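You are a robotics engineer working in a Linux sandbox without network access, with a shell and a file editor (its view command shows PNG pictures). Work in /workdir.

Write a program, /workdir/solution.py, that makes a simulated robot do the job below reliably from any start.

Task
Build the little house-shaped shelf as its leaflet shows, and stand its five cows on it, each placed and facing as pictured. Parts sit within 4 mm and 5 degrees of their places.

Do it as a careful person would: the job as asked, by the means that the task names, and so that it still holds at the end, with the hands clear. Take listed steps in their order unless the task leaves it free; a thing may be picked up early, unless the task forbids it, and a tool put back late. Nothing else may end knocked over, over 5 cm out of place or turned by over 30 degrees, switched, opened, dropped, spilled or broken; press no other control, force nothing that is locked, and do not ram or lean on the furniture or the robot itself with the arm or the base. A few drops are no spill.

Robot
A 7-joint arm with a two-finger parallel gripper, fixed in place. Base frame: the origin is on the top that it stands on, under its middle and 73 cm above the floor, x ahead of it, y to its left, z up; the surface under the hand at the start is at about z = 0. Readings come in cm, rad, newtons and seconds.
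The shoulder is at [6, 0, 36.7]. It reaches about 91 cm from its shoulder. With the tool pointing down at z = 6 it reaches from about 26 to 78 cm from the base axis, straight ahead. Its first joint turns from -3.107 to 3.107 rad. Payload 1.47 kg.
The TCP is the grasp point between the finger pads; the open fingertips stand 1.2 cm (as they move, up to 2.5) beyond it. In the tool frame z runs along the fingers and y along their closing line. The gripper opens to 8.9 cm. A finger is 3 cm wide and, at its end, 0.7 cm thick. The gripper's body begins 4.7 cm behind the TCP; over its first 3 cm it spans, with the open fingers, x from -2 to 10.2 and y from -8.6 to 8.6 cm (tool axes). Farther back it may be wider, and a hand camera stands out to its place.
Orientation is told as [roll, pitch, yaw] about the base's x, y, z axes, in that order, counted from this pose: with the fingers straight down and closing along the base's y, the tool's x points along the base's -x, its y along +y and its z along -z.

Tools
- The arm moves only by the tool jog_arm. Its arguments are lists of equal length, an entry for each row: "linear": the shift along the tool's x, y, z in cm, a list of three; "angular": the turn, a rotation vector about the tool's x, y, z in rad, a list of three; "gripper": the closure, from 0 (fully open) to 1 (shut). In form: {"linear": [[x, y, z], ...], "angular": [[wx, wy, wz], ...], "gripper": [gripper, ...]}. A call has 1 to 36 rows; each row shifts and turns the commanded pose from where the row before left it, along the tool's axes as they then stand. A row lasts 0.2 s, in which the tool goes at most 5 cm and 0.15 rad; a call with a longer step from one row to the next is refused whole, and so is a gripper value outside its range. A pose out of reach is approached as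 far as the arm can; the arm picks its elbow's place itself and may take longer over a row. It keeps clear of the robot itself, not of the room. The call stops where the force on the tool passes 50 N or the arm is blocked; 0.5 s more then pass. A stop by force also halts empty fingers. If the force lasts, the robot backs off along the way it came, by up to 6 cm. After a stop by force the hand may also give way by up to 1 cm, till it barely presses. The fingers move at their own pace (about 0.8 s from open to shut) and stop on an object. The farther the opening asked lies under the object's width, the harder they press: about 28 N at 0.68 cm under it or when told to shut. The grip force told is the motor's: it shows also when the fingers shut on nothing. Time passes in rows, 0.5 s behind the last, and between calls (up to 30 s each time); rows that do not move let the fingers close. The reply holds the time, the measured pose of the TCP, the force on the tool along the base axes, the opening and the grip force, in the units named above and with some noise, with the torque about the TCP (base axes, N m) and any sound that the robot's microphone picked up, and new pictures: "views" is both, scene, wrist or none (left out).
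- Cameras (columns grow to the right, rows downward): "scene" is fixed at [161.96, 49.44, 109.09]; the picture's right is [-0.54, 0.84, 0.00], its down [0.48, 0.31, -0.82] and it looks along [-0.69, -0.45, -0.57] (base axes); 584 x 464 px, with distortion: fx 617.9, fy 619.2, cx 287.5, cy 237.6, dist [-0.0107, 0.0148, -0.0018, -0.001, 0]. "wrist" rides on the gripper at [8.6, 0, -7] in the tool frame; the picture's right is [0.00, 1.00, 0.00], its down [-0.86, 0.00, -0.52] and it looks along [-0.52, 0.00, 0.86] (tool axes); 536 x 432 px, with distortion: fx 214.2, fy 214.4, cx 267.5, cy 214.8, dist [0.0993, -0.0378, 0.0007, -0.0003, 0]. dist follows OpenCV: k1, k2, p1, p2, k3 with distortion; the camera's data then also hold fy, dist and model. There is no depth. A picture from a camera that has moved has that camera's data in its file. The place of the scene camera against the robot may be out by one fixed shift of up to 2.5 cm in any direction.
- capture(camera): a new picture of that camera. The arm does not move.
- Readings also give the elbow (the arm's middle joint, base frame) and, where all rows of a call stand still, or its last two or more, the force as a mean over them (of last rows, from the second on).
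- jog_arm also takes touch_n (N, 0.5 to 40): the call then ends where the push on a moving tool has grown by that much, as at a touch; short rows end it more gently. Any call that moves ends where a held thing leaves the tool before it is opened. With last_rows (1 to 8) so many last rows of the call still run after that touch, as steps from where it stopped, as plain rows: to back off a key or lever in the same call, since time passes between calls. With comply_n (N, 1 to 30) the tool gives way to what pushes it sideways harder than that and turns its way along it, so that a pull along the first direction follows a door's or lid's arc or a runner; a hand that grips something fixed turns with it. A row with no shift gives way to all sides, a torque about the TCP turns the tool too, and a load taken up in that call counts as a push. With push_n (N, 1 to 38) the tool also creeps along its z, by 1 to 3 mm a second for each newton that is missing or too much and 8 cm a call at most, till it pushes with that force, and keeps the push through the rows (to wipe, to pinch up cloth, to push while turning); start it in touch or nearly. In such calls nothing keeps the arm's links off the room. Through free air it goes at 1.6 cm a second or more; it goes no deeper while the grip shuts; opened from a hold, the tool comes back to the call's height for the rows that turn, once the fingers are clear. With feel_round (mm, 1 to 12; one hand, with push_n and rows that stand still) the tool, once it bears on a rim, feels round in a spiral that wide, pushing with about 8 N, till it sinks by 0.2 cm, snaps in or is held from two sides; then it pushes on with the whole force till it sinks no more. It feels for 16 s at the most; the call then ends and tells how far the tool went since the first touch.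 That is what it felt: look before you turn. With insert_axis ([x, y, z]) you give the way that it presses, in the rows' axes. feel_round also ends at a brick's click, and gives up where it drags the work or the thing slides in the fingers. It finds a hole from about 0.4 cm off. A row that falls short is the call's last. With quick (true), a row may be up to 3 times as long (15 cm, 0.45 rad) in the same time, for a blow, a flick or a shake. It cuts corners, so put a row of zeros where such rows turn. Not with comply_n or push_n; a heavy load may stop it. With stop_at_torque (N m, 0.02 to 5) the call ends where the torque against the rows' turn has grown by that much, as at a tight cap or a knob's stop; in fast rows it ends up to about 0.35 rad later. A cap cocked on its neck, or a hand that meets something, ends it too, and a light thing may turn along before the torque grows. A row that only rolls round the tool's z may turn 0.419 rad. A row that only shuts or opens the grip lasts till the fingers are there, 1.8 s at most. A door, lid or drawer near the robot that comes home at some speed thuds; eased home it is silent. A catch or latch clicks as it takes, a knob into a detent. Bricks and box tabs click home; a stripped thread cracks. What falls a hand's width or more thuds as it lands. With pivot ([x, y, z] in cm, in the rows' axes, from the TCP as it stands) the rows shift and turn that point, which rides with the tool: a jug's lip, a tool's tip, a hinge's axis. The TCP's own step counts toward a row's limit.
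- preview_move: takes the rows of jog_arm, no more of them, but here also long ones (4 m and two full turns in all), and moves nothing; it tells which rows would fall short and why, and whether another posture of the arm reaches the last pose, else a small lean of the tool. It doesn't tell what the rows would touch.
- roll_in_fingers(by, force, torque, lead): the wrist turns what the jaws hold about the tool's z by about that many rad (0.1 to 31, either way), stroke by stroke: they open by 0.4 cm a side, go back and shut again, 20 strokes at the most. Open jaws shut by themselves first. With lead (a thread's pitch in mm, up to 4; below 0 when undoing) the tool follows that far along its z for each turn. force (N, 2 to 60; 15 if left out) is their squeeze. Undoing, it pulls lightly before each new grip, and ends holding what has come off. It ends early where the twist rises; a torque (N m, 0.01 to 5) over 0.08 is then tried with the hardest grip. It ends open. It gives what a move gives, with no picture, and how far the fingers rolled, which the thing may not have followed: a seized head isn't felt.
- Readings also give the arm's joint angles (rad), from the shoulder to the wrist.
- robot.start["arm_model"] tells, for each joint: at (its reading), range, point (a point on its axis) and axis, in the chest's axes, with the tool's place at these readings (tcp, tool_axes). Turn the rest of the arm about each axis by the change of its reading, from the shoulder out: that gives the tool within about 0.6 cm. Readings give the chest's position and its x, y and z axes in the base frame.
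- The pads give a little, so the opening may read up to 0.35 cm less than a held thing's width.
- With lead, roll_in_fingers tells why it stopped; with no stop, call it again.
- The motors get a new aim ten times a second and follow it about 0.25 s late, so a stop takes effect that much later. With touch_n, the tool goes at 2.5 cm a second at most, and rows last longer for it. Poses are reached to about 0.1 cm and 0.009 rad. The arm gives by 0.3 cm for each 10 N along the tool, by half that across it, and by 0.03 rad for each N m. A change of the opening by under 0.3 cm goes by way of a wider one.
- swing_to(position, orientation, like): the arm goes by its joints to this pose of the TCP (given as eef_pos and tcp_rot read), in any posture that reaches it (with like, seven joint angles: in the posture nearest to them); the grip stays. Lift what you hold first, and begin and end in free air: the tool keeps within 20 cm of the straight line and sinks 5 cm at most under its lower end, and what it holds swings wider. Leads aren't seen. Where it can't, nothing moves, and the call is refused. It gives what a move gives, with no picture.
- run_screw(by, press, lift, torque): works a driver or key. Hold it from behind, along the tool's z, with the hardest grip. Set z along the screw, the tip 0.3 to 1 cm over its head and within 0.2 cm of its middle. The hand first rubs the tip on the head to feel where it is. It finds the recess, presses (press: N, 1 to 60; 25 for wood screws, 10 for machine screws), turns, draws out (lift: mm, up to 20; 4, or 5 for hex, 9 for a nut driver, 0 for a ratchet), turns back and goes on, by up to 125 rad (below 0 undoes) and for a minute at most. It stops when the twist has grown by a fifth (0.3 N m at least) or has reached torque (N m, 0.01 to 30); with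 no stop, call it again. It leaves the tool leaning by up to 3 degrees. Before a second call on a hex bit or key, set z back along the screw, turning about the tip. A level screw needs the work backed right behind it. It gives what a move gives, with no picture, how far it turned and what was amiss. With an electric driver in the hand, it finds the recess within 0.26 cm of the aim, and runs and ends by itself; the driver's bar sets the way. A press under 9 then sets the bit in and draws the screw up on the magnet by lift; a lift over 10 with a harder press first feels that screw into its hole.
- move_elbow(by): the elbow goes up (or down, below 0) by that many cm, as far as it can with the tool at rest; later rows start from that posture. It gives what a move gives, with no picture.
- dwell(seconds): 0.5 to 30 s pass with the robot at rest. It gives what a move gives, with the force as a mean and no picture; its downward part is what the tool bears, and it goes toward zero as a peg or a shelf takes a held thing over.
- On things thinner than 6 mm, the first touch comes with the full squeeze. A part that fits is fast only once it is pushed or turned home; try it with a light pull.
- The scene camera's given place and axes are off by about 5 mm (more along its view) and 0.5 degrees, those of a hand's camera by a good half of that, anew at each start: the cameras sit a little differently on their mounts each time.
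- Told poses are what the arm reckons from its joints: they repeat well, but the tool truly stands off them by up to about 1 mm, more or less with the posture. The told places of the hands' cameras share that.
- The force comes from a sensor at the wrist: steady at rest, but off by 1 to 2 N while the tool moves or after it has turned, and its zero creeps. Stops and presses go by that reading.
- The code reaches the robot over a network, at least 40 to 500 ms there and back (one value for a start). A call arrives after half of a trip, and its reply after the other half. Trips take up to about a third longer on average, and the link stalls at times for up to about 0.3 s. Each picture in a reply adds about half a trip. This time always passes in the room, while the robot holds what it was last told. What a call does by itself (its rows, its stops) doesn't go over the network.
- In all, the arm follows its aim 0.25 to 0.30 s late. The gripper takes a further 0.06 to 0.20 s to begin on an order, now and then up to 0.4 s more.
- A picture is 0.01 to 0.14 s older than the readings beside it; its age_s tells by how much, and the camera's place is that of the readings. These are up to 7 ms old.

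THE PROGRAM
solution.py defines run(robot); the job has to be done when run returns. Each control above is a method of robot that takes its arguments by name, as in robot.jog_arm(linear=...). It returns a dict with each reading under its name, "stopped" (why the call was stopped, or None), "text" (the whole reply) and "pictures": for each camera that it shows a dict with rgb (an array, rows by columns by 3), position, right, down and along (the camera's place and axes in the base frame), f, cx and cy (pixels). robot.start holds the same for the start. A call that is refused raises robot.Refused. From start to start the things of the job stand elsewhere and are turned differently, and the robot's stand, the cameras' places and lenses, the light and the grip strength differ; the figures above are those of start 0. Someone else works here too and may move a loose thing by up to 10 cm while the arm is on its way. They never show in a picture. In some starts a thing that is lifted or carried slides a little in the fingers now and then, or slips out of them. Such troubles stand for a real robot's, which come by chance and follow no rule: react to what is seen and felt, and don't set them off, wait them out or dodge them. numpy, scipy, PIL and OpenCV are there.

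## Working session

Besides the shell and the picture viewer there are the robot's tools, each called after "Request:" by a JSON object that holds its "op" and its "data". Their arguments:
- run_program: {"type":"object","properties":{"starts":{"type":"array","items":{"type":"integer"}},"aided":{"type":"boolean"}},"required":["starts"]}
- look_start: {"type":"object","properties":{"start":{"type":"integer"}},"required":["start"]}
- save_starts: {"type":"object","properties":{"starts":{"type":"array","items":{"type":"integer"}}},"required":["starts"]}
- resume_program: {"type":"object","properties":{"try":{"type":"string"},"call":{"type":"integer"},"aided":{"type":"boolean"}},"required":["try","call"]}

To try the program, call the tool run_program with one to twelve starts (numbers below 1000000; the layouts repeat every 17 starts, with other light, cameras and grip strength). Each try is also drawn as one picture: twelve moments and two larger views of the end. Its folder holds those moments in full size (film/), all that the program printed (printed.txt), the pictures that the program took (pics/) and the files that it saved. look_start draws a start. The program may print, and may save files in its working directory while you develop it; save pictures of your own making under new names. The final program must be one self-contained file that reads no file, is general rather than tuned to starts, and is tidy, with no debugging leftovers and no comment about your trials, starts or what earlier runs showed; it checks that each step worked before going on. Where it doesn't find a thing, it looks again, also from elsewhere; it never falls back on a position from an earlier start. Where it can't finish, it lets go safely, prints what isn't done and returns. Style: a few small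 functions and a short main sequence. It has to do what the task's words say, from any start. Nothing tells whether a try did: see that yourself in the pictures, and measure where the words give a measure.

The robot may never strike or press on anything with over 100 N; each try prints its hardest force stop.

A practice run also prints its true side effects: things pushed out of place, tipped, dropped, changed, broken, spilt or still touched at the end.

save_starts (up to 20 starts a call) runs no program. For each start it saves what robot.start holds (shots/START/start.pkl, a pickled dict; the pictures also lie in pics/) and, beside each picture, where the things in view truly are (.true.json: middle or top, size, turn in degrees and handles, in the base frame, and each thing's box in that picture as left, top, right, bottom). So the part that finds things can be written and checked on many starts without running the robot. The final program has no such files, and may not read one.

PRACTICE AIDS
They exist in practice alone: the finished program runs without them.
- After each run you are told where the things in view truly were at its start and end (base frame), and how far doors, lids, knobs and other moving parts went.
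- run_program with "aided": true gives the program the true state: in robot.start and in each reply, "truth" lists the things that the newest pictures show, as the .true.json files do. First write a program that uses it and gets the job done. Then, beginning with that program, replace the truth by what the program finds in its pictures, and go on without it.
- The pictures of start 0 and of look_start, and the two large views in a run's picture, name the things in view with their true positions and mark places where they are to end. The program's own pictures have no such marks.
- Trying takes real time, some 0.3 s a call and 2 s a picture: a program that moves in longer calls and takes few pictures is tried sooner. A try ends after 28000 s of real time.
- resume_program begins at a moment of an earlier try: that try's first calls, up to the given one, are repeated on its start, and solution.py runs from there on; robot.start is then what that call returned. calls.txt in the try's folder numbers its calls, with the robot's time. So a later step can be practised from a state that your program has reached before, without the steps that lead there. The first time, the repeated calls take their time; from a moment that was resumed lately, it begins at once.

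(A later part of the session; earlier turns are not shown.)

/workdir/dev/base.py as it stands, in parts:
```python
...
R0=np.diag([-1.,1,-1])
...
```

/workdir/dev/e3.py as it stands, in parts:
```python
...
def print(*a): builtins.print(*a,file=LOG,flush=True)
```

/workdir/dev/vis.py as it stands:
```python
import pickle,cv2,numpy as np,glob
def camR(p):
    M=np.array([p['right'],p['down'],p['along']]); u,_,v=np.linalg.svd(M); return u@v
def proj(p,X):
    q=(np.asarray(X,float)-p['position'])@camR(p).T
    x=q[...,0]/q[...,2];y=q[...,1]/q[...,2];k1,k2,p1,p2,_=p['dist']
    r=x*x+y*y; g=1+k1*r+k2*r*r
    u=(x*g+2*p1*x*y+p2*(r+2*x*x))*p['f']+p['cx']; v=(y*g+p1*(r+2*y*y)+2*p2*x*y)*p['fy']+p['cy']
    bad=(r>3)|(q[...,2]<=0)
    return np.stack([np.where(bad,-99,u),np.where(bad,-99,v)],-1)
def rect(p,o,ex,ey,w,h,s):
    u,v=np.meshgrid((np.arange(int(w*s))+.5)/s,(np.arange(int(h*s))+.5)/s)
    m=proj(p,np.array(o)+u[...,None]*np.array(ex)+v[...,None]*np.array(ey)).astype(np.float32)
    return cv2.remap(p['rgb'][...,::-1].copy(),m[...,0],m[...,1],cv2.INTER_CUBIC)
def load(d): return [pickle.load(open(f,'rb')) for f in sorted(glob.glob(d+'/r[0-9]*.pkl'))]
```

View /workdir/v/a.png

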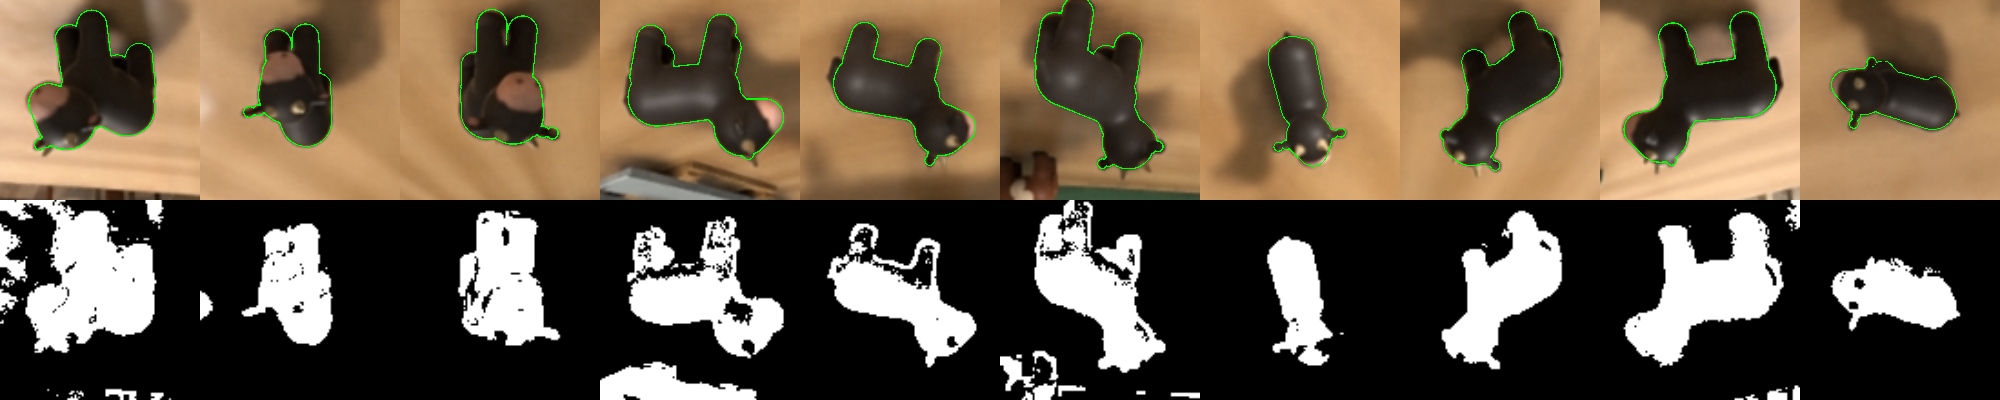

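```bash
cd /workdir
python3 -c "
import sys; sys.path.insert(0,'dev')
from vis import *
from base import *
ims=[]
rs=load('runs/004_start5')
for i in (0,2,3,5):
  r=rs[i]
  R=Rot.from_euler('xyz',r['tcp_rot']).as_matrix()@R0; p=np.array(r['eef_pos'])
  c=dict(r['pictures']['scene']); c['position']=c['position']-c['right']*1.0-c['down']*.35+c['along']*1.5
  ex=R[:,0] if abs(R[:,0]@c['right'])>.5 else R[:,1]
  s=50; x0=-1 if i<5 else -7; w=10 if i<5 else 12
  im=rect(c,p+ex*x0-R[:,2]*13,ex,R[:,2],w,16,s); im=(255*(im/255)**.55).astype(np.uint8)
  for k in range(16):
    if k<w: im[::5,k*s]=(0,0,255) if k==-x0 else (255,255,0)
    im[k*s,::5]=(0,0,255) if k==13 else (255,255,0)
  ims.append(im)
cv2.imwrite('v/a.png',np.hstack(ims))
r=pickle.load(open('shots/2/start.pkl','rb')); c=r['pictures']['scene']; p=np.array(r['eef_pos'])
im=rect(c,p+[5.6,-8,16],[0,1,0],[0,0,-1],16,12,10)[...,1]<70
print([im[k].sum()/10 for k in range(30,90,6)])
"
```

```text
[np.float64(8.0), np.float64(8.2), np.float64(8.4), np.float64(8.5), np.float64(8.6), np.float64(8.8), np.float64(5.9), np.float64(7.6), np.float64(11.4), np.float64(9.3)]
```

View /workdir/v/a.png

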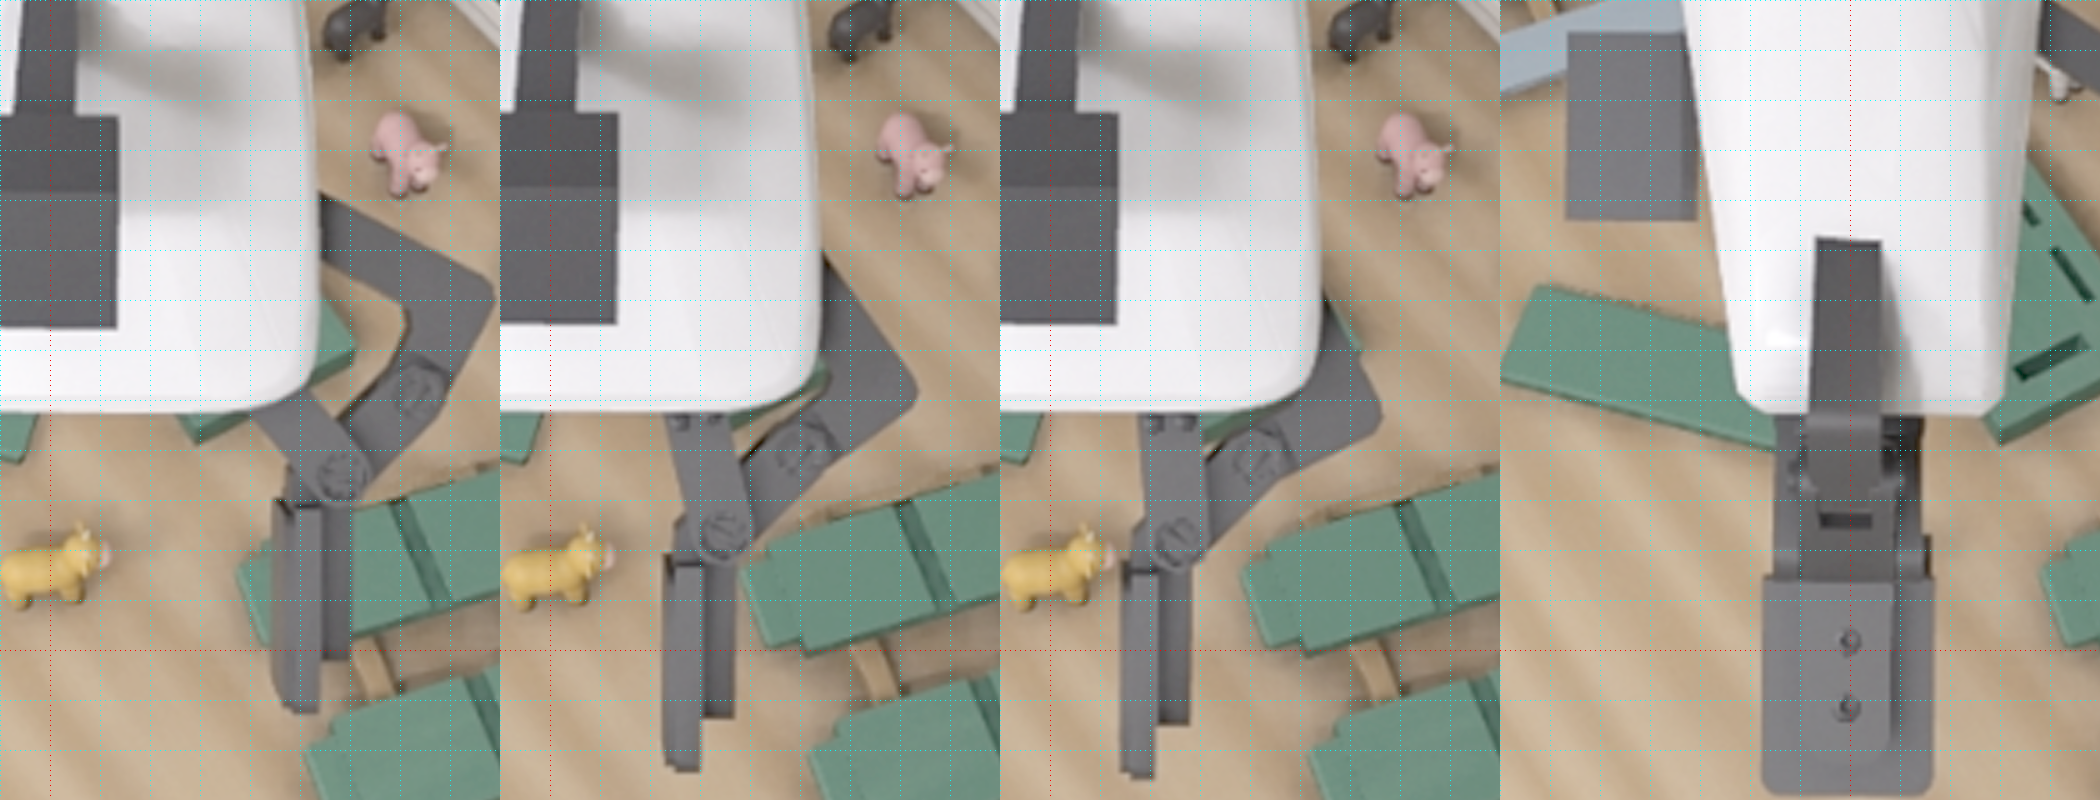

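```bash
cd /workdir; ls; ls dev runs v; cat dev/kin.py
```

```text
dev
pics
runs
shots
solution.py
start0
v
dev:
base.py
c0.npy
cowfit.py
e1.py
e2.py
e3.py
kin.py
leaf.py
meas.py
meas2.py
vis.py

runs:
002_start7
003_start7
004_start5
006_start0
007_start1
007_start4
007_start7
008_start12
008_start13
008_start15
008_start2
008_start3
008_start5
008_start6
008_start9

v:
a.png
leaf.png
scene0.png
scene1.png
wrist0.png
wrist1.png
import numpy as np, pickle
from scipy.spatial.transform import Rotation as Rot
def pose(x=0,y=0,z=0,yaw=0,pitch=0,roll=0):
    T=np.eye(4); T[:3,:3]=Rot.from_euler('ZYX',[yaw,pitch,roll],degrees=True).as_matrix(); T[:3,3]=x,y,z; return T
inv=np.linalg.inv
DOWN=pose(pitch=180)
class Kin:
    def __init__(s,start):
        m=start['arm_model']
        s.at=np.array(m['at']); s.lo,s.hi=np.array(m['range']).T
        s.axis=np.array(m['axis']); s.axis/=np.linalg.norm(s.axis,axis=1)[:,None]; s.point=np.array(m['point'])+start['chest position']
        s.tool=np.eye(4); s.tool[:3,:3]=Rot.from_euler('xyz',start['tcp_rot']).as_matrix()@DOWN[:3,:3]; s.tool[:3,3]=start['eef_pos']
    def fk(s,q):
        T=np.tile(np.eye(4),(len(q),1,1)); ax=[];pt=[]
        for a,p,d in zip(s.axis,s.point,(q-s.at).T):
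            ax.append(T[:,:3,:3]@a); pt.append(T[:,:3,:3]@p+T[:,:3,3])
            S=np.tile(np.eye(4),(len(q),1,1)); S[:,:3,:3]=Rot.from_rotvec(d[:,None]*a).as_matrix(); S[:,:3,3]=p-S[:,:3,:3]@p
            T=T@S
        return T@s.tool,np.stack(ax,1),np.stack(pt,1)
    def ik(s,goals,q=None,n=60):
        goals=np.array(goals)
        if q is None:
            w=goals[:,:3,3]-24*goals[:,:3,2]-s.point[0]
            q=np.tile([0,.3,0,1.6,0,1.2,0],(len(goals),1)); q[:,0]=np.arctan2(w[:,1],w[:,0])
        else: q=np.tile(q,(len(goals),1))
        for i in range(n):
            T,ax,pt=s.fk(q)
            e=np.c_[(goals[:,:3,3]-T[:,:3,3])/30,Rot.from_matrix(goals[:,:3,:3]@T[:,:3,:3].transpose(0,2,1)).as_rotvec()]
            if i<3: q[:,6]+=(e[:,3:]*ax[:,6]).sum(1); continue
            J=np.concatenate([np.cross(ax,T[:,None,:3,3]-pt)/30,ax],2)*np.array([1,1,.4,1,1,1,1])[:,None]
            dq=(J@np.linalg.solve(J.transpose(0,2,1)@J+.002*np.eye(6),e[...,None]))[...,0]*[1,1,.4,1,1,1,1]
            q+=dq/np.maximum(1,np.abs(dq).max(1)/.3)[:,None]
            q[:,:6]=np.clip(q[:,:6],s.lo[:6]+.1,s.hi[:6]-.1)
        q[:,6]=(q[:,6]+np.pi)%(2*np.pi)-np.pi
        return q,(np.abs(e).max(1)<.002)&(np.abs(q[:,6])<s.hi[6]-.1)
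def reading(r):
    T=np.eye(4); T[:3,:3]=Rot.from_euler('xyz',r['tcp_rot']).as_matrix()@DOWN[:3,:3]; T[:3,3]=r['eef_pos']; return T
class Arm:
    def __init__(s,robot):
        s.r=robot; s.last=robot.start; s.grip=0; s.n=0; s.k=Kin(robot.start); s.cmd=s.T
    @property
    def T(s): return reading(s.last)
    @property
    def q(s): return np.array(s.last['joint angles'])
    def report(s,what,G):
        print(what,np.round(G[:3,3],2),'err',np.round((s.T-G)[:3,3],2),np.round(Rot.from_matrix((s.T@inv(G))[:3,:3]).as_rotvec(),3),s.last['stopped'],s.last['wrist_force'],s.last['width'],s.last['clock'],s.q.round(2))
    def move(s,G,step=4,hold=0,**k):
        D=inv(s.cmd)@G; d=D[:3,3]; w=Rot.from_matrix(D[:3,:3]).as_rotvec()
        n=int(max(1,np.ceil(np.linalg.norm(d)/step),np.ceil(np.linalg.norm(w)/.13)))
        lin=[Rot.from_rotvec(-w*i/n).apply(d/n).tolist() for i in range(n)]+[[0,0,0]]*hold
        s.last=s.r.jog_arm(linear=lin,angular=[(w/n).tolist()]*n+[[0,0,0]]*hold,gripper=[s.grip]*(n+hold),**k)
        s.cmd=s.T if s.last['stopped'] else G
        s.report('move',G); s.keep()
        return s.last
    def keep(s):
        if s.last.get('pictures'):
            pickle.dump(s.last,open(f'r{s.n:03d}.pkl','wb')); s.n+=1
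    def snap(s,c='wrist'):
        s.last={**s.last,**s.r.capture(camera=c)}; s.keep()
    def swing(s,G):
        q,ok=s.k.ik([G])
        if not ok[0]: print('no ik',G[:3,3]); return False
        try: s.last=s.r.swing_to(position=G[:3,3].tolist(),orientation=Rot.from_matrix((G@inv(DOWN))[:3,:3]).as_euler('xyz').tolist(),like=q[0].tolist())
        except s.r.Refused as e: print('refused',e); return False
        s.cmd=G; s.report('swing',G); print('    like',q[0].round(2)); return True
CAM=pose(8.6,0,-7,pitch=-31.13)@pose(yaw=90)
```

```bash
cd /workdir; cat dev/vis.py; cat dev/meas.py; cat dev/leaf.py; cat dev/e3.py; cat dev/cowfit.py
```

```text
import pickle,cv2,numpy as np,glob
def camR(p):
    M=np.array([p['right'],p['down'],p['along']]); u,_,v=np.linalg.svd(M); return u@v
def proj(p,X):
    q=(np.asarray(X,float)-p['position'])@camR(p).T
    x=q[...,0]/q[...,2];y=q[...,1]/q[...,2];k1,k2,p1,p2,_=p['dist']
    r=x*x+y*y; g=1+k1*r+k2*r*r
    u=(x*g+2*p1*x*y+p2*(r+2*x*x))*p['f']+p['cx']; v=(y*g+p1*(r+2*y*y)+2*p2*x*y)*p['fy']+p['cy']
    bad=(r>3)|(q[...,2]<=0)
    return np.stack([np.where(bad,-99,u),np.where(bad,-99,v)],-1)
def rect(p,o,ex,ey,w,h,s):
    u,v=np.meshgrid((np.arange(int(w*s))+.5)/s,(np.arange(int(h*s))+.5)/s)
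    m=proj(p,np.array(o)+u[...,None]*np.array(ex)+v[...,None]*np.array(ey)).astype(np.float32)
    return cv2.remap(p['rgb'][...,::-1].copy(),m[...,0],m[...,1],cv2.INTER_CUBIC)
def load(d): return [pickle.load(open(f,'rb')) for f in sorted(glob.glob(d+'/r[0-9]*.pkl'))]
import sys; sys.path.insert(0,'dev')
from vis import *
from kin import *
from scipy.ndimage import map_coordinates
from scipy.optimize import least_squares
def corrected(p,c):
    p=dict(p); R=camR(p); p['position']=p['position']+R.T@c[:3]; R=(R.T@Rot.from_rotvec(c[3:6]).as_matrix()).T
    p['right'],p['down'],p['along']=R; return p
def ap(T,X): return np.asarray(X)@T[:3,:3].T+T[:3,3]
def rectedges(x0,x1,y0,y1,z): 
    c=[(x0,y0,z),(x1,y0,z),(x1,y1,z),(x0,y1,z)]; return [(c[i],c[(i+1)%4]) for i in range(4)]
def fit(pics,model,x0,free,n=7):
    names=list(x0); x=dict(x0)
    def pts(x,p):
        E=np.array(model(x),float); t=np.linspace(.2,.8,n)[None,:,None]
        X=(E[:,:1]*(1-t)+E[:,1:]*t); D=X+.01*(E[:,1:]-E[:,:1])
        T=pose(x['x'],x['y'],x['z'],x['yaw']); q=corrected(p,np.array([x['c%d'%i] for i in range(6)]))
        u=proj(q,ap(T,X.reshape(-1,3))); d=proj(q,ap(T,D.reshape(-1,3)))-u; d/=np.linalg.norm(d,axis=1)[:,None]+1e-12
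        return u,d[:,::-1]*[1,-1]
    for w in (4,3,2,1.5,1.5):
        obs=[]
        for p in pics:
            u,nr=pts(x,p); s=np.arange(-w-.5,w+.51,.1); S=u[:,None]+s[None,:,None]*nr[:,None]
            v=np.stack([map_coordinates(p['rgb'][...,c].astype(float),[S[...,1],S[...,0]],order=3) for c in range(3)],-1)
            g=np.linalg.norm(v[:,10:]-v[:,:-10],axis=2); k=g.argmax(1); ok=(g.max(1)>12)&(k>0)&(k<g.shape[1]-1)
            obs.append((u+nr*s[k+5][:,None],nr,ok))
        def res(v):
            y={**x,**dict(zip(free,v))}
            return np.concatenate([((pts(y,p)[0]-o)*nr).sum(1)[ok] for p,(o,nr,ok) in zip(pics,obs)])
        r=least_squares(res,[x[k] for k in free],loss='cauchy',f_scale=w/5); x.update(zip(free,r.x))
    print({k:round(float(x[k]),3) for k in free},len(r.fun),np.median(np.abs(r.fun)))
    return x
if __name__=='__main__':
    P=[r['pictures']['wrist'] for r in load('runs/006_start0')]
    def plinth(x):
        E=rectedges(-x['L'],x['L'],-x['W'],x['W'],2.2)
        for s in (-1,1): E+=rectedges(s*x['mx']-x['mw']/2,s*x['mx']+x['mw']/2,x['my']-x['ml']/2,x['my']+x['ml']/2,2.2)
        for s in (-1,0,1): E+=rectedges(s*x['sx']-x['sl']/2,s*x['sx']+x['sl']/2,x['sy']-x['sw']/2,x['sy']+x['sw']/2,2.2)
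        return E
    x0=dict(x=35,y=-32.1,z=0,yaw=-176,L=11,W=4.7,mx=8.9,mw=1.15,my=-.55,ml=4.1,sx=5.2,sl=3.7,sy=2.9,sw=.7,**{'c%d'%i:0 for i in range(6)})
    x=fit(P[:6],plinth,x0,['x','y','yaw']+['c%d'%i for i in range(6)])
    x=fit(P[:6],plinth,x,[k for k in x0 if k!='z'])
    x=fit(P[:6],plinth,x,list(x0))
    c=np.array([x['c%d'%i] for i in range(6)]); np.save('dev/c0.npy',c)
    def view(i,T,z,w,h,s=50):
        im=rect(corrected(P[i],c),ap(T,[-w/2,h/2,z+x['z']]),T[:3,0],-T[:3,1],w,h,s)
        for k in range(int(w)): im[::5,k*s]=(255,255,0) if k!=w/2 else (0,0,255)
        for k in range(int(h)): im[k*s,::5]=(255,255,0) if k!=h/2 else (0,0,255)
        return im
    S=pose(56.4,-22.6,0,-72)
    cv2.imwrite('v/a.png',np.hstack([np.vstack([view(6,S,2.4,22,8,45),view(7,S,2.4,22,8,45),view(10,S,2.4,22,8,45)]),np.vstack([view(12,pose(16.3,-21.3,0,-67),1.6,22,8,45),view(13,pose(65.2,-46.3,0,46),1,22,8,45),view(6,pose(41.1,-13.5,0,135),1,22,8,45)])]))
import sys; sys.path.insert(0,'dev')
from vis import *
t=np.radians(27)
up=np.array([np.sin(t),0,np.cos(t)]); n=np.array([-np.cos(t),0,np.sin(t)])
foot=np.array([58.1-9.65,-29.1,0])
rs=load('runs/003_start7')[1:]
ims=[]
for i,r in enumerate(rs):
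    ims.append(rect(r['pictures']['wrist'],foot+up*(27.5-8.7*(i//4))+[0,21-10.1*(i%4),0],[0,-1,0],-up,11.5,10,45))
cv2.imwrite('v/leaf.png',np.vstack([np.hstack(ims[4*r:4*r+4]) for r in range(3)]))
def run(robot):
    a=Arm(robot)
    tr={t['name']:t for t in robot.start['truth']}
    c=tr['green plinth']['centre']; az=np.degrees(np.arctan2(c[1],c[0]-6))
    G=a.T; G[2,3]=40; a.move(G)
    for d in (-45,-15,15,45):
        a.swing(pose(6,yaw=az+d)@pose(42,0,41,yaw=180,pitch=26)@DOWN); a.snap()
    for n,t in tr.items():
        if 'little' in n:
            c=np.array(t['centre']); az=np.degrees(np.arctan2(c[1],c[0]-6)); r=np.hypot(c[0]-6,c[1])
            G=pose(6,yaw=az)@pose(np.clip(r-5,28,70),0,30,yaw=180,pitch=np.clip(r-25,0,25))@DOWN
            if a.swing(G):
                a.move(pose(z=-14)@G,hold=1,views='wrist'); a.move(G)
    P=inv(pose(*tr['green plinth']['centre'],yaw=tr['green plinth']['yaw']))
    for n,t in tr.items():
        c=np.array(t['centre'])
        if 'little' in n and (P@[*c,1])[1]<-12 and 37<np.hypot(*c[:2])<60:
            for i,yaw in enumerate(range(-165,180,30)):
                tilt=(62,45,62,10)[i%4]
                G=pose(*c,yaw=yaw)@pose(roll=180-tilt)@pose(z=-(13 if tilt>50 else 14 if tilt>20 else 16))@inv(CAM)
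                H=G.copy(); H[2,3]=20
                if a.swing(H):
                    a.move(G,hold=1,views='wrist'); a.move(H)
LOG=open('log.txt','w')
import builtins
def print(*a): builtins.print(*a,file=LOG,flush=True)
from meas import *
rs=load('runs/008_start3')[9:]
P=[r['pictures']['wrist'] for r in rs]
def spheres(x):
    # each solid: hull of spheres
    S=[[(x['b0'],0,x['bz0'],x['br0']),(x['b1'],0,x['bz1'],x['br1'])],
       [(x['hx'],0,x['hz'],x['hr']),(x['mx'],0,x['mz'],x['mr'])],
       [(x['b1'],0,x['bz1'],x['nr']),(x['hx'],0,x['hz'],x['nr'])]]
    for s in (-1,1):
        S+=[[(x['l0'],s*x['ly'],x['lz'],x['lr']),(x['u0'],s*x['uy'],1.8,x['ur'])],[(x['l1'],s*x['ly'],x['lz'],x['lr']),(x['u1'],s*x['uy'],1.8,x['ur'])]]
    S+=[[(x['ex'],-x['ey'],x['ez'],x['er']),(x['ex'],x['ey'],x['ez'],x['er'])]]
    return np.array(S)
x0=dict(x=38.1,y=-3.8,yaw=-32,b0=-1.4,b1=.4,bz0=2.4,bz1=2.4,br0=1.,br1=1.,hx=1.55,hz=3.6,hr=.85,mx=2.1,mz=3.3,mr=.55,nr=.65,l0=-1.7,l1=.7,u0=-1.6,u1=.6,ly=.55,uy=.5,lz=.3,lr=.45,ur=.55,ex=1.4,ey=1.2,ez=3.9,er=.2,**{'c%d'%i:0 for i in range(6)})
px=[];M=[]
for p in P:
    v,u=np.mgrid[160:270,213:323]; rgb=p['rgb'][160:270,213:323].astype(float)+4
    n=cv2.undistortPoints(np.stack([u,v],-1).reshape(-1,1,2).astype(float),np.array([[p['f'],0,p['cx']],[0,p['fy'],p['cy']],[0,0,1]]),p['dist'])[:,0]
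    d=np.c_[n,np.ones(len(n))]; px.append(d/np.linalg.norm(d,axis=1)[:,None])
    y=rgb[...,1]-rgb[...,2]; bg=cv2.dilate(y,np.ones((5,5)))
    bg=cv2.dilate(rgb[...,0],np.ones((5,5))); lo=cv2.erode(rgb[...,0],np.ones((5,5)))
    m=((rgb[...,0]<.5*(bg+lo))&(lo<60)&(bg>1.5*lo))|(rgb[...,0]<48)|(np.log(rgb[...,1]/rgb[...,2])<.2)|((rgb[...,0]-rgb[...,1]>1.7*y)&(rgb[...,0]>90))
    M.append(m.ravel()*1.)
def sd(x,p,d):
    q=corrected(p,np.array([x['c%d'%i] for i in range(6)])); T=pose(x['x'],x['y'],0,x['yaw']); S=spheres(x)
    t=np.linspace(0,1,9)[None,:,None]; B=(S[:,:1]*(1-t)+S[:,1:]*t).reshape(-1,4)
    C=(ap(T,B[:,:3])-q['position'])@camR(q).T
    return (np.sqrt(np.maximum((C*C).sum(1)-(d@C.T)**2,0))-B[:,3]).min(1)
x=dict(x0)
for free,s in ((['x','y','yaw','c0','c1'],.15),([k for k in x0 if k not in('c2','c3','c4','c5')],.04)):
    f=lambda v:np.concatenate([1/(1+np.exp(np.clip(sd({**x,**dict(zip(free,v))},p,d)/s,-30,30)))-m for p,d,m in zip(P,px,M)]+[(v-[x0[k] for k in free])*np.array([100 if k in'xy' else 8 for k in free])])
    r=least_squares(f,[x[k] for k in free],max_nfev=20); x.update(zip(free,r.x))
print({k:round(float(v),2) for k,v in x.items()})
ims=[]
for p,d,m in zip(P,px,M):
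    im=cv2.resize(p['rgb'][160:270,213:323,::-1],(200,200)); s=cv2.resize(sd(x,p,d).reshape(110,110),(200,200))
    im[np.abs(s)<.02]=(0,255,0); ims.append(im)
row=[]
for i in (0,7,9,11,13):
    p=pickle.load(open(f'shots/{i}/start.pkl','rb'))['pictures']['scene']
    im=rect(p,[-40,40,10],[1,0,0],[0,-1,0],80,80,5); im[::50,::3]=(255,255,0); im[::3,::50]=(255,255,0); im[200]=im[:,200]=(0,0,255); row.append(im)
cv2.imwrite('v/a.png',np.vstack([np.hstack(ims),np.hstack([cv2.resize(m.reshape(110,110)*255,(200,200))[...,None].repeat(3,2).astype(np.uint8) for m in M])]))
```

View /workdir/start0/pics/000_scene.png

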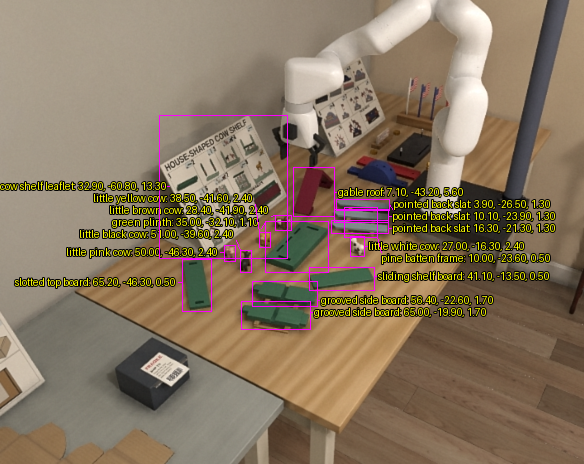

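View /workdir/v/leaf.png

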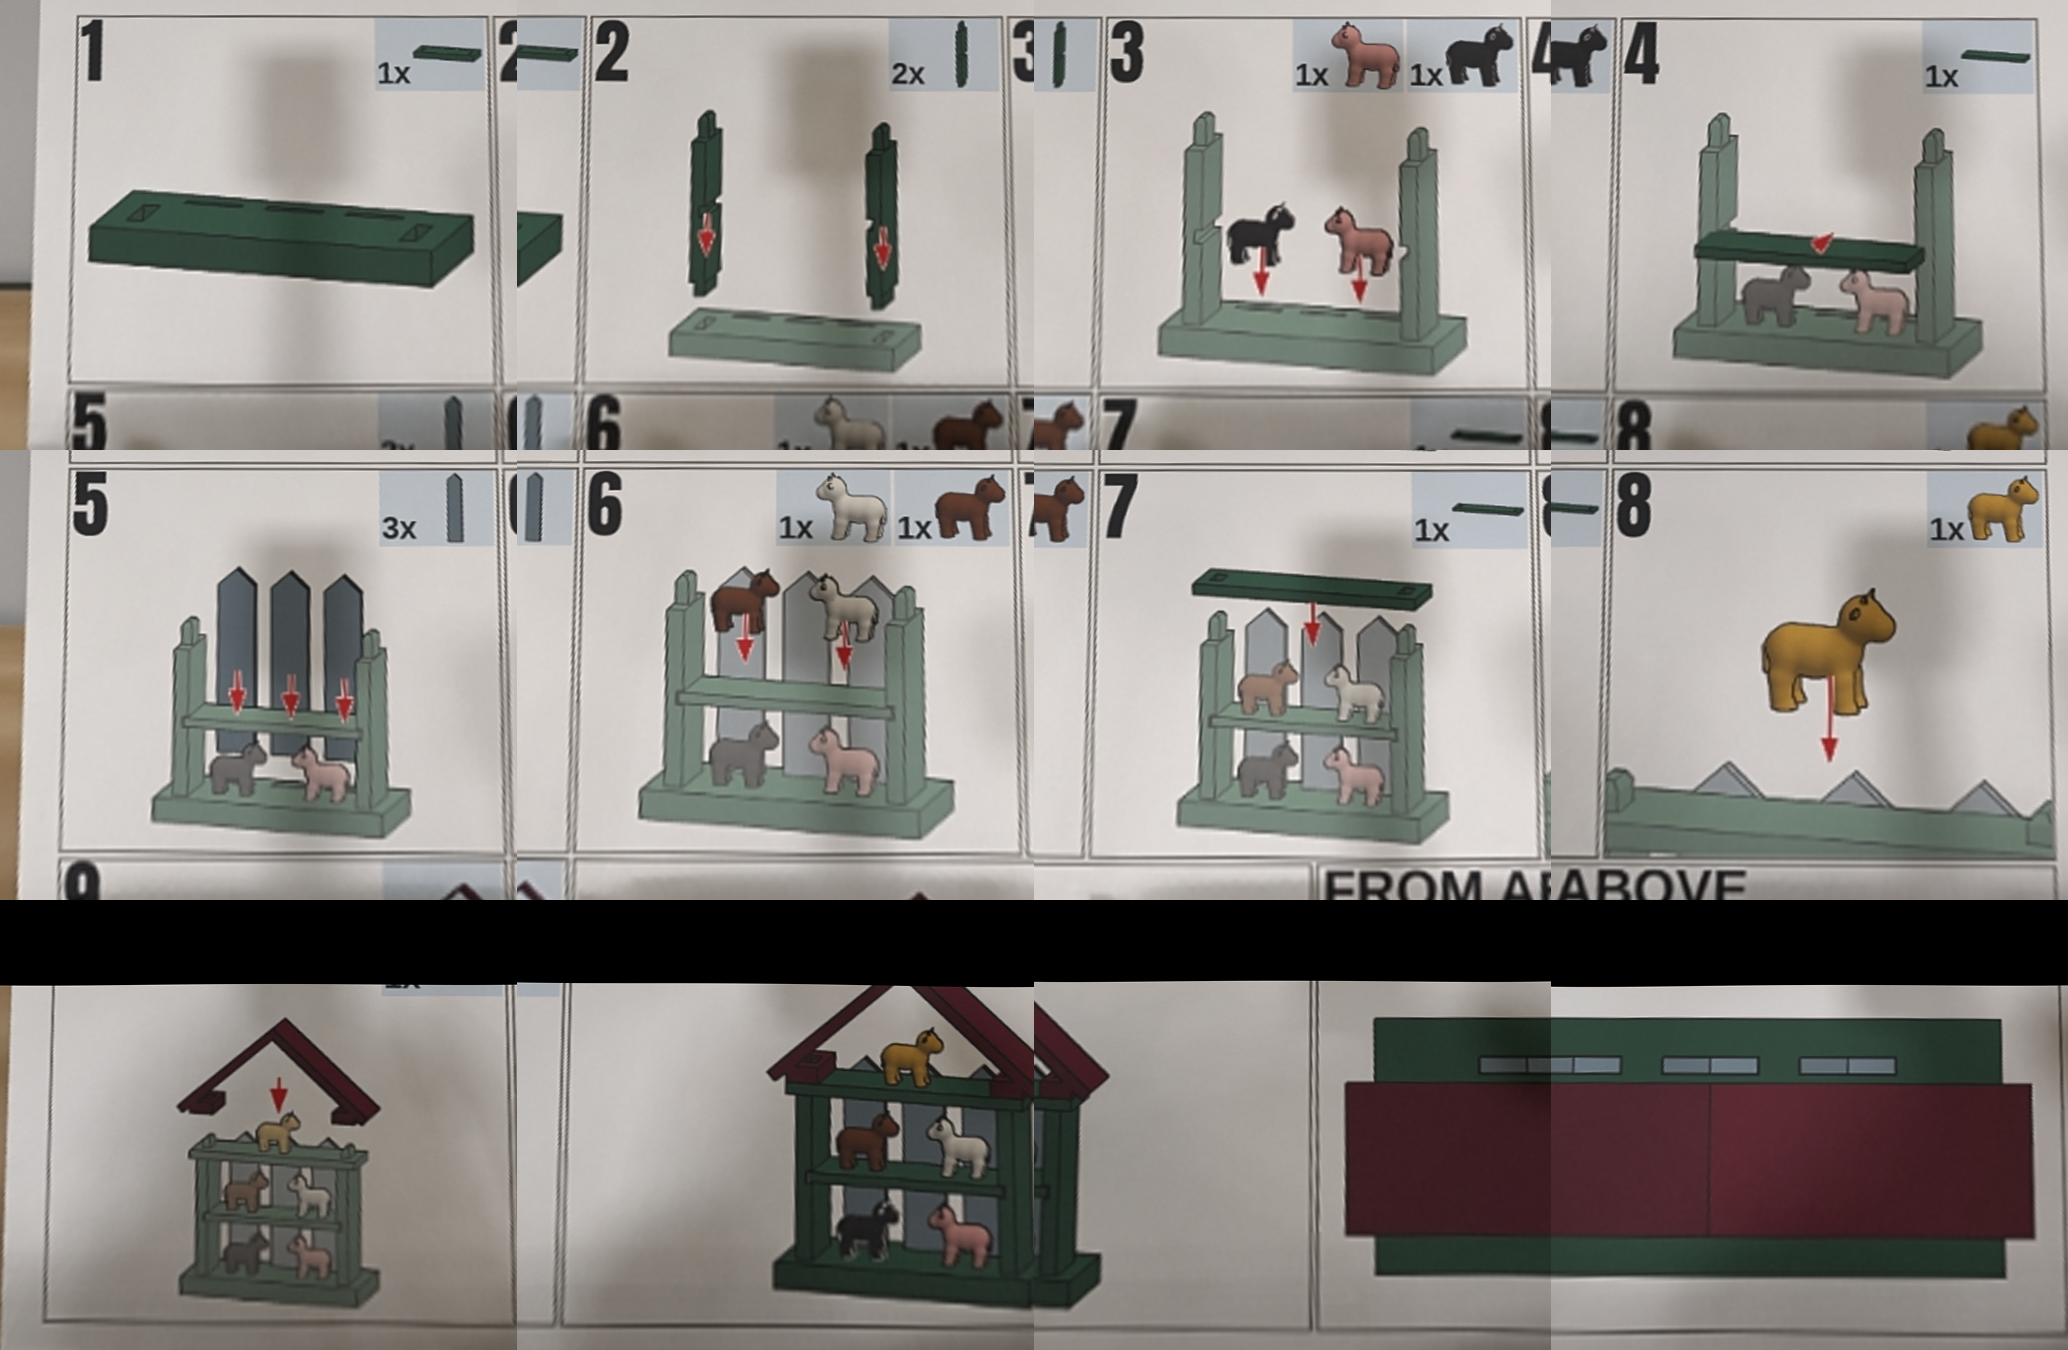

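```bash
cd /workdir; cat shots/0/pics/*scene*.true.json | head -c 5000; ls shots/0 shots/0/pics
```

```text
{"time_s": 0.0, "things": [{"name": "green plinth", "centre": [35.0, -32.1, 1.1], "size": [22.0, 9.4, 2.2], "yaw": -176.0, "tilt": 0, "foot_top_z": [0.0, 2.2], "box": [265, 221, 328, 272]}, {"name": "grooved side board", "centre": [65.0, -19.9, 1.7], "size": [1.4, 5.6, 17.6], "yaw": 108.0, "tilt": 90, "foot_top_z": [1.0, 2.4], "box": [241, 301, 310, 329]}, {"name": "grooved side board", "centre": [56.4, -22.6, 1.7], "size": [1.4, 5.6, 17.6], "yaw": 108.0, "tilt": 90, "foot_top_z": [1.0, 2.4], "box": [252, 281, 317, 306]}, {"name": "pointed back slat", "centre": [16.3, -21.3, 1.3], "size": [3.6, 0.6, 17.6], "yaw": -157.0, "tilt": 90, "foot_top_z": [1.0, 1.6], "box": [331, 220, 388, 233]}, {"name": "pointed back slat", "centre": [10.1, -23.9, 1.3], "size": [3.6, 0.6, 17.6], "yaw": -157.0, "tilt": 90, "foot_top_z": [1.0, 1.6], "box": [334, 209, 388, 222]}, {"name": "pointed back slat", "centre": [3.9, -26.5, 1.3], "size": [3.6, 0.6, 17.6], "yaw": -157.0, "tilt": 90, "foot_top_z": [1.0, 1.6], "box": [336, 199, 389, 210]}, {"name": "sliding shelf board", "centre": [41.1, -13.5, 0.5], "size": [17.3, 5.6, 1.0], "yaw": 135.0, "tilt": 0, "foot_top_z": [0.0, 1.0], "box": [309, 267, 374, 290]}, {"name": "slotted top board", "centre": [65.2, -46.3, 0.5], "size": [20.8, 5.6, 1.0], "yaw": 46.0, "tilt": 0, "foot_top_z": [0.0, 1.0], "box": [182, 259, 211, 311]}, {"name": "gable roof", "centre": [7.1, -43.2, 5.6], "size": [24.2, 5.6, 11.2], "yaw": -170.0, "tilt": 0, "foot_top_z": [0.0, 11.2], "box": [293, 167, 334, 216]}, {"name": "little black cow", "centre": [51.0, -39.6, 2.4], "size": [5.3, 2.9, 4.8], "yaw": -162.0, "tilt": 0, "foot_top_z": [0.0, 4.8], "box": [240, 250, 251, 272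]}, {"name": "little pink cow", "centre": [50.0, -46.3, 2.4], "size": [5.3, 2.9, 4.8], "yaw": 62.0, "tilt": 0, "foot_top_z": [0.0, 4.8], "box": [224, 245, 235, 261]}, {"name": "little brown cow", "centre": [28.4, -41.9, 2.4], "size": [5.3, 2.9, 4.8], "yaw": 98.0, "tilt": 0, "foot_top_z": [0.0, 4.8], "box": [275, 215, 291, 230]}, {"name": "little white cow", "centre": [27.0, -16.3, 2.4], "size": [5.3, 2.9, 4.8], "yaw": -102.0, "tilt": 0, "foot_top_z": [0.0, 4.8], "box": [350, 236, 364, 256]}, {"name": "little yellow cow", "centre": [38.5, -41.6, 2.4], "size": [5.3, 2.9, 4.8], "yaw": 15.0, "tilt": 0, "foot_top_z": [0.0, 4.8], "box": [259, 232, 270, 247]}, {"name": "cow shelf leaflet", "centre": [32.9, -60.8, 13.3], "size": [42.0, 19.3, 26.5], "yaw": 180.0, "tilt": 0, "foot_top_z": [0.0, 26.5], "box": [159, 115, 287, 258]}, {"name": "pine batten frame", "centre": [10.0, -23.6, 0.5], "size": [19.8, 9.2, 1.0], "yaw": -157.0, "tilt": 0, "foot_top_z": [0.0, 1.0], "box": [344, 207, 377, 237]}]}shots/0:
pics
start.pkl

shots/0/pics:
000_scene.json
000_scene.png
000_scene.true.json
000_wrist.json
000_wrist.png
000_wrist.true.json
```

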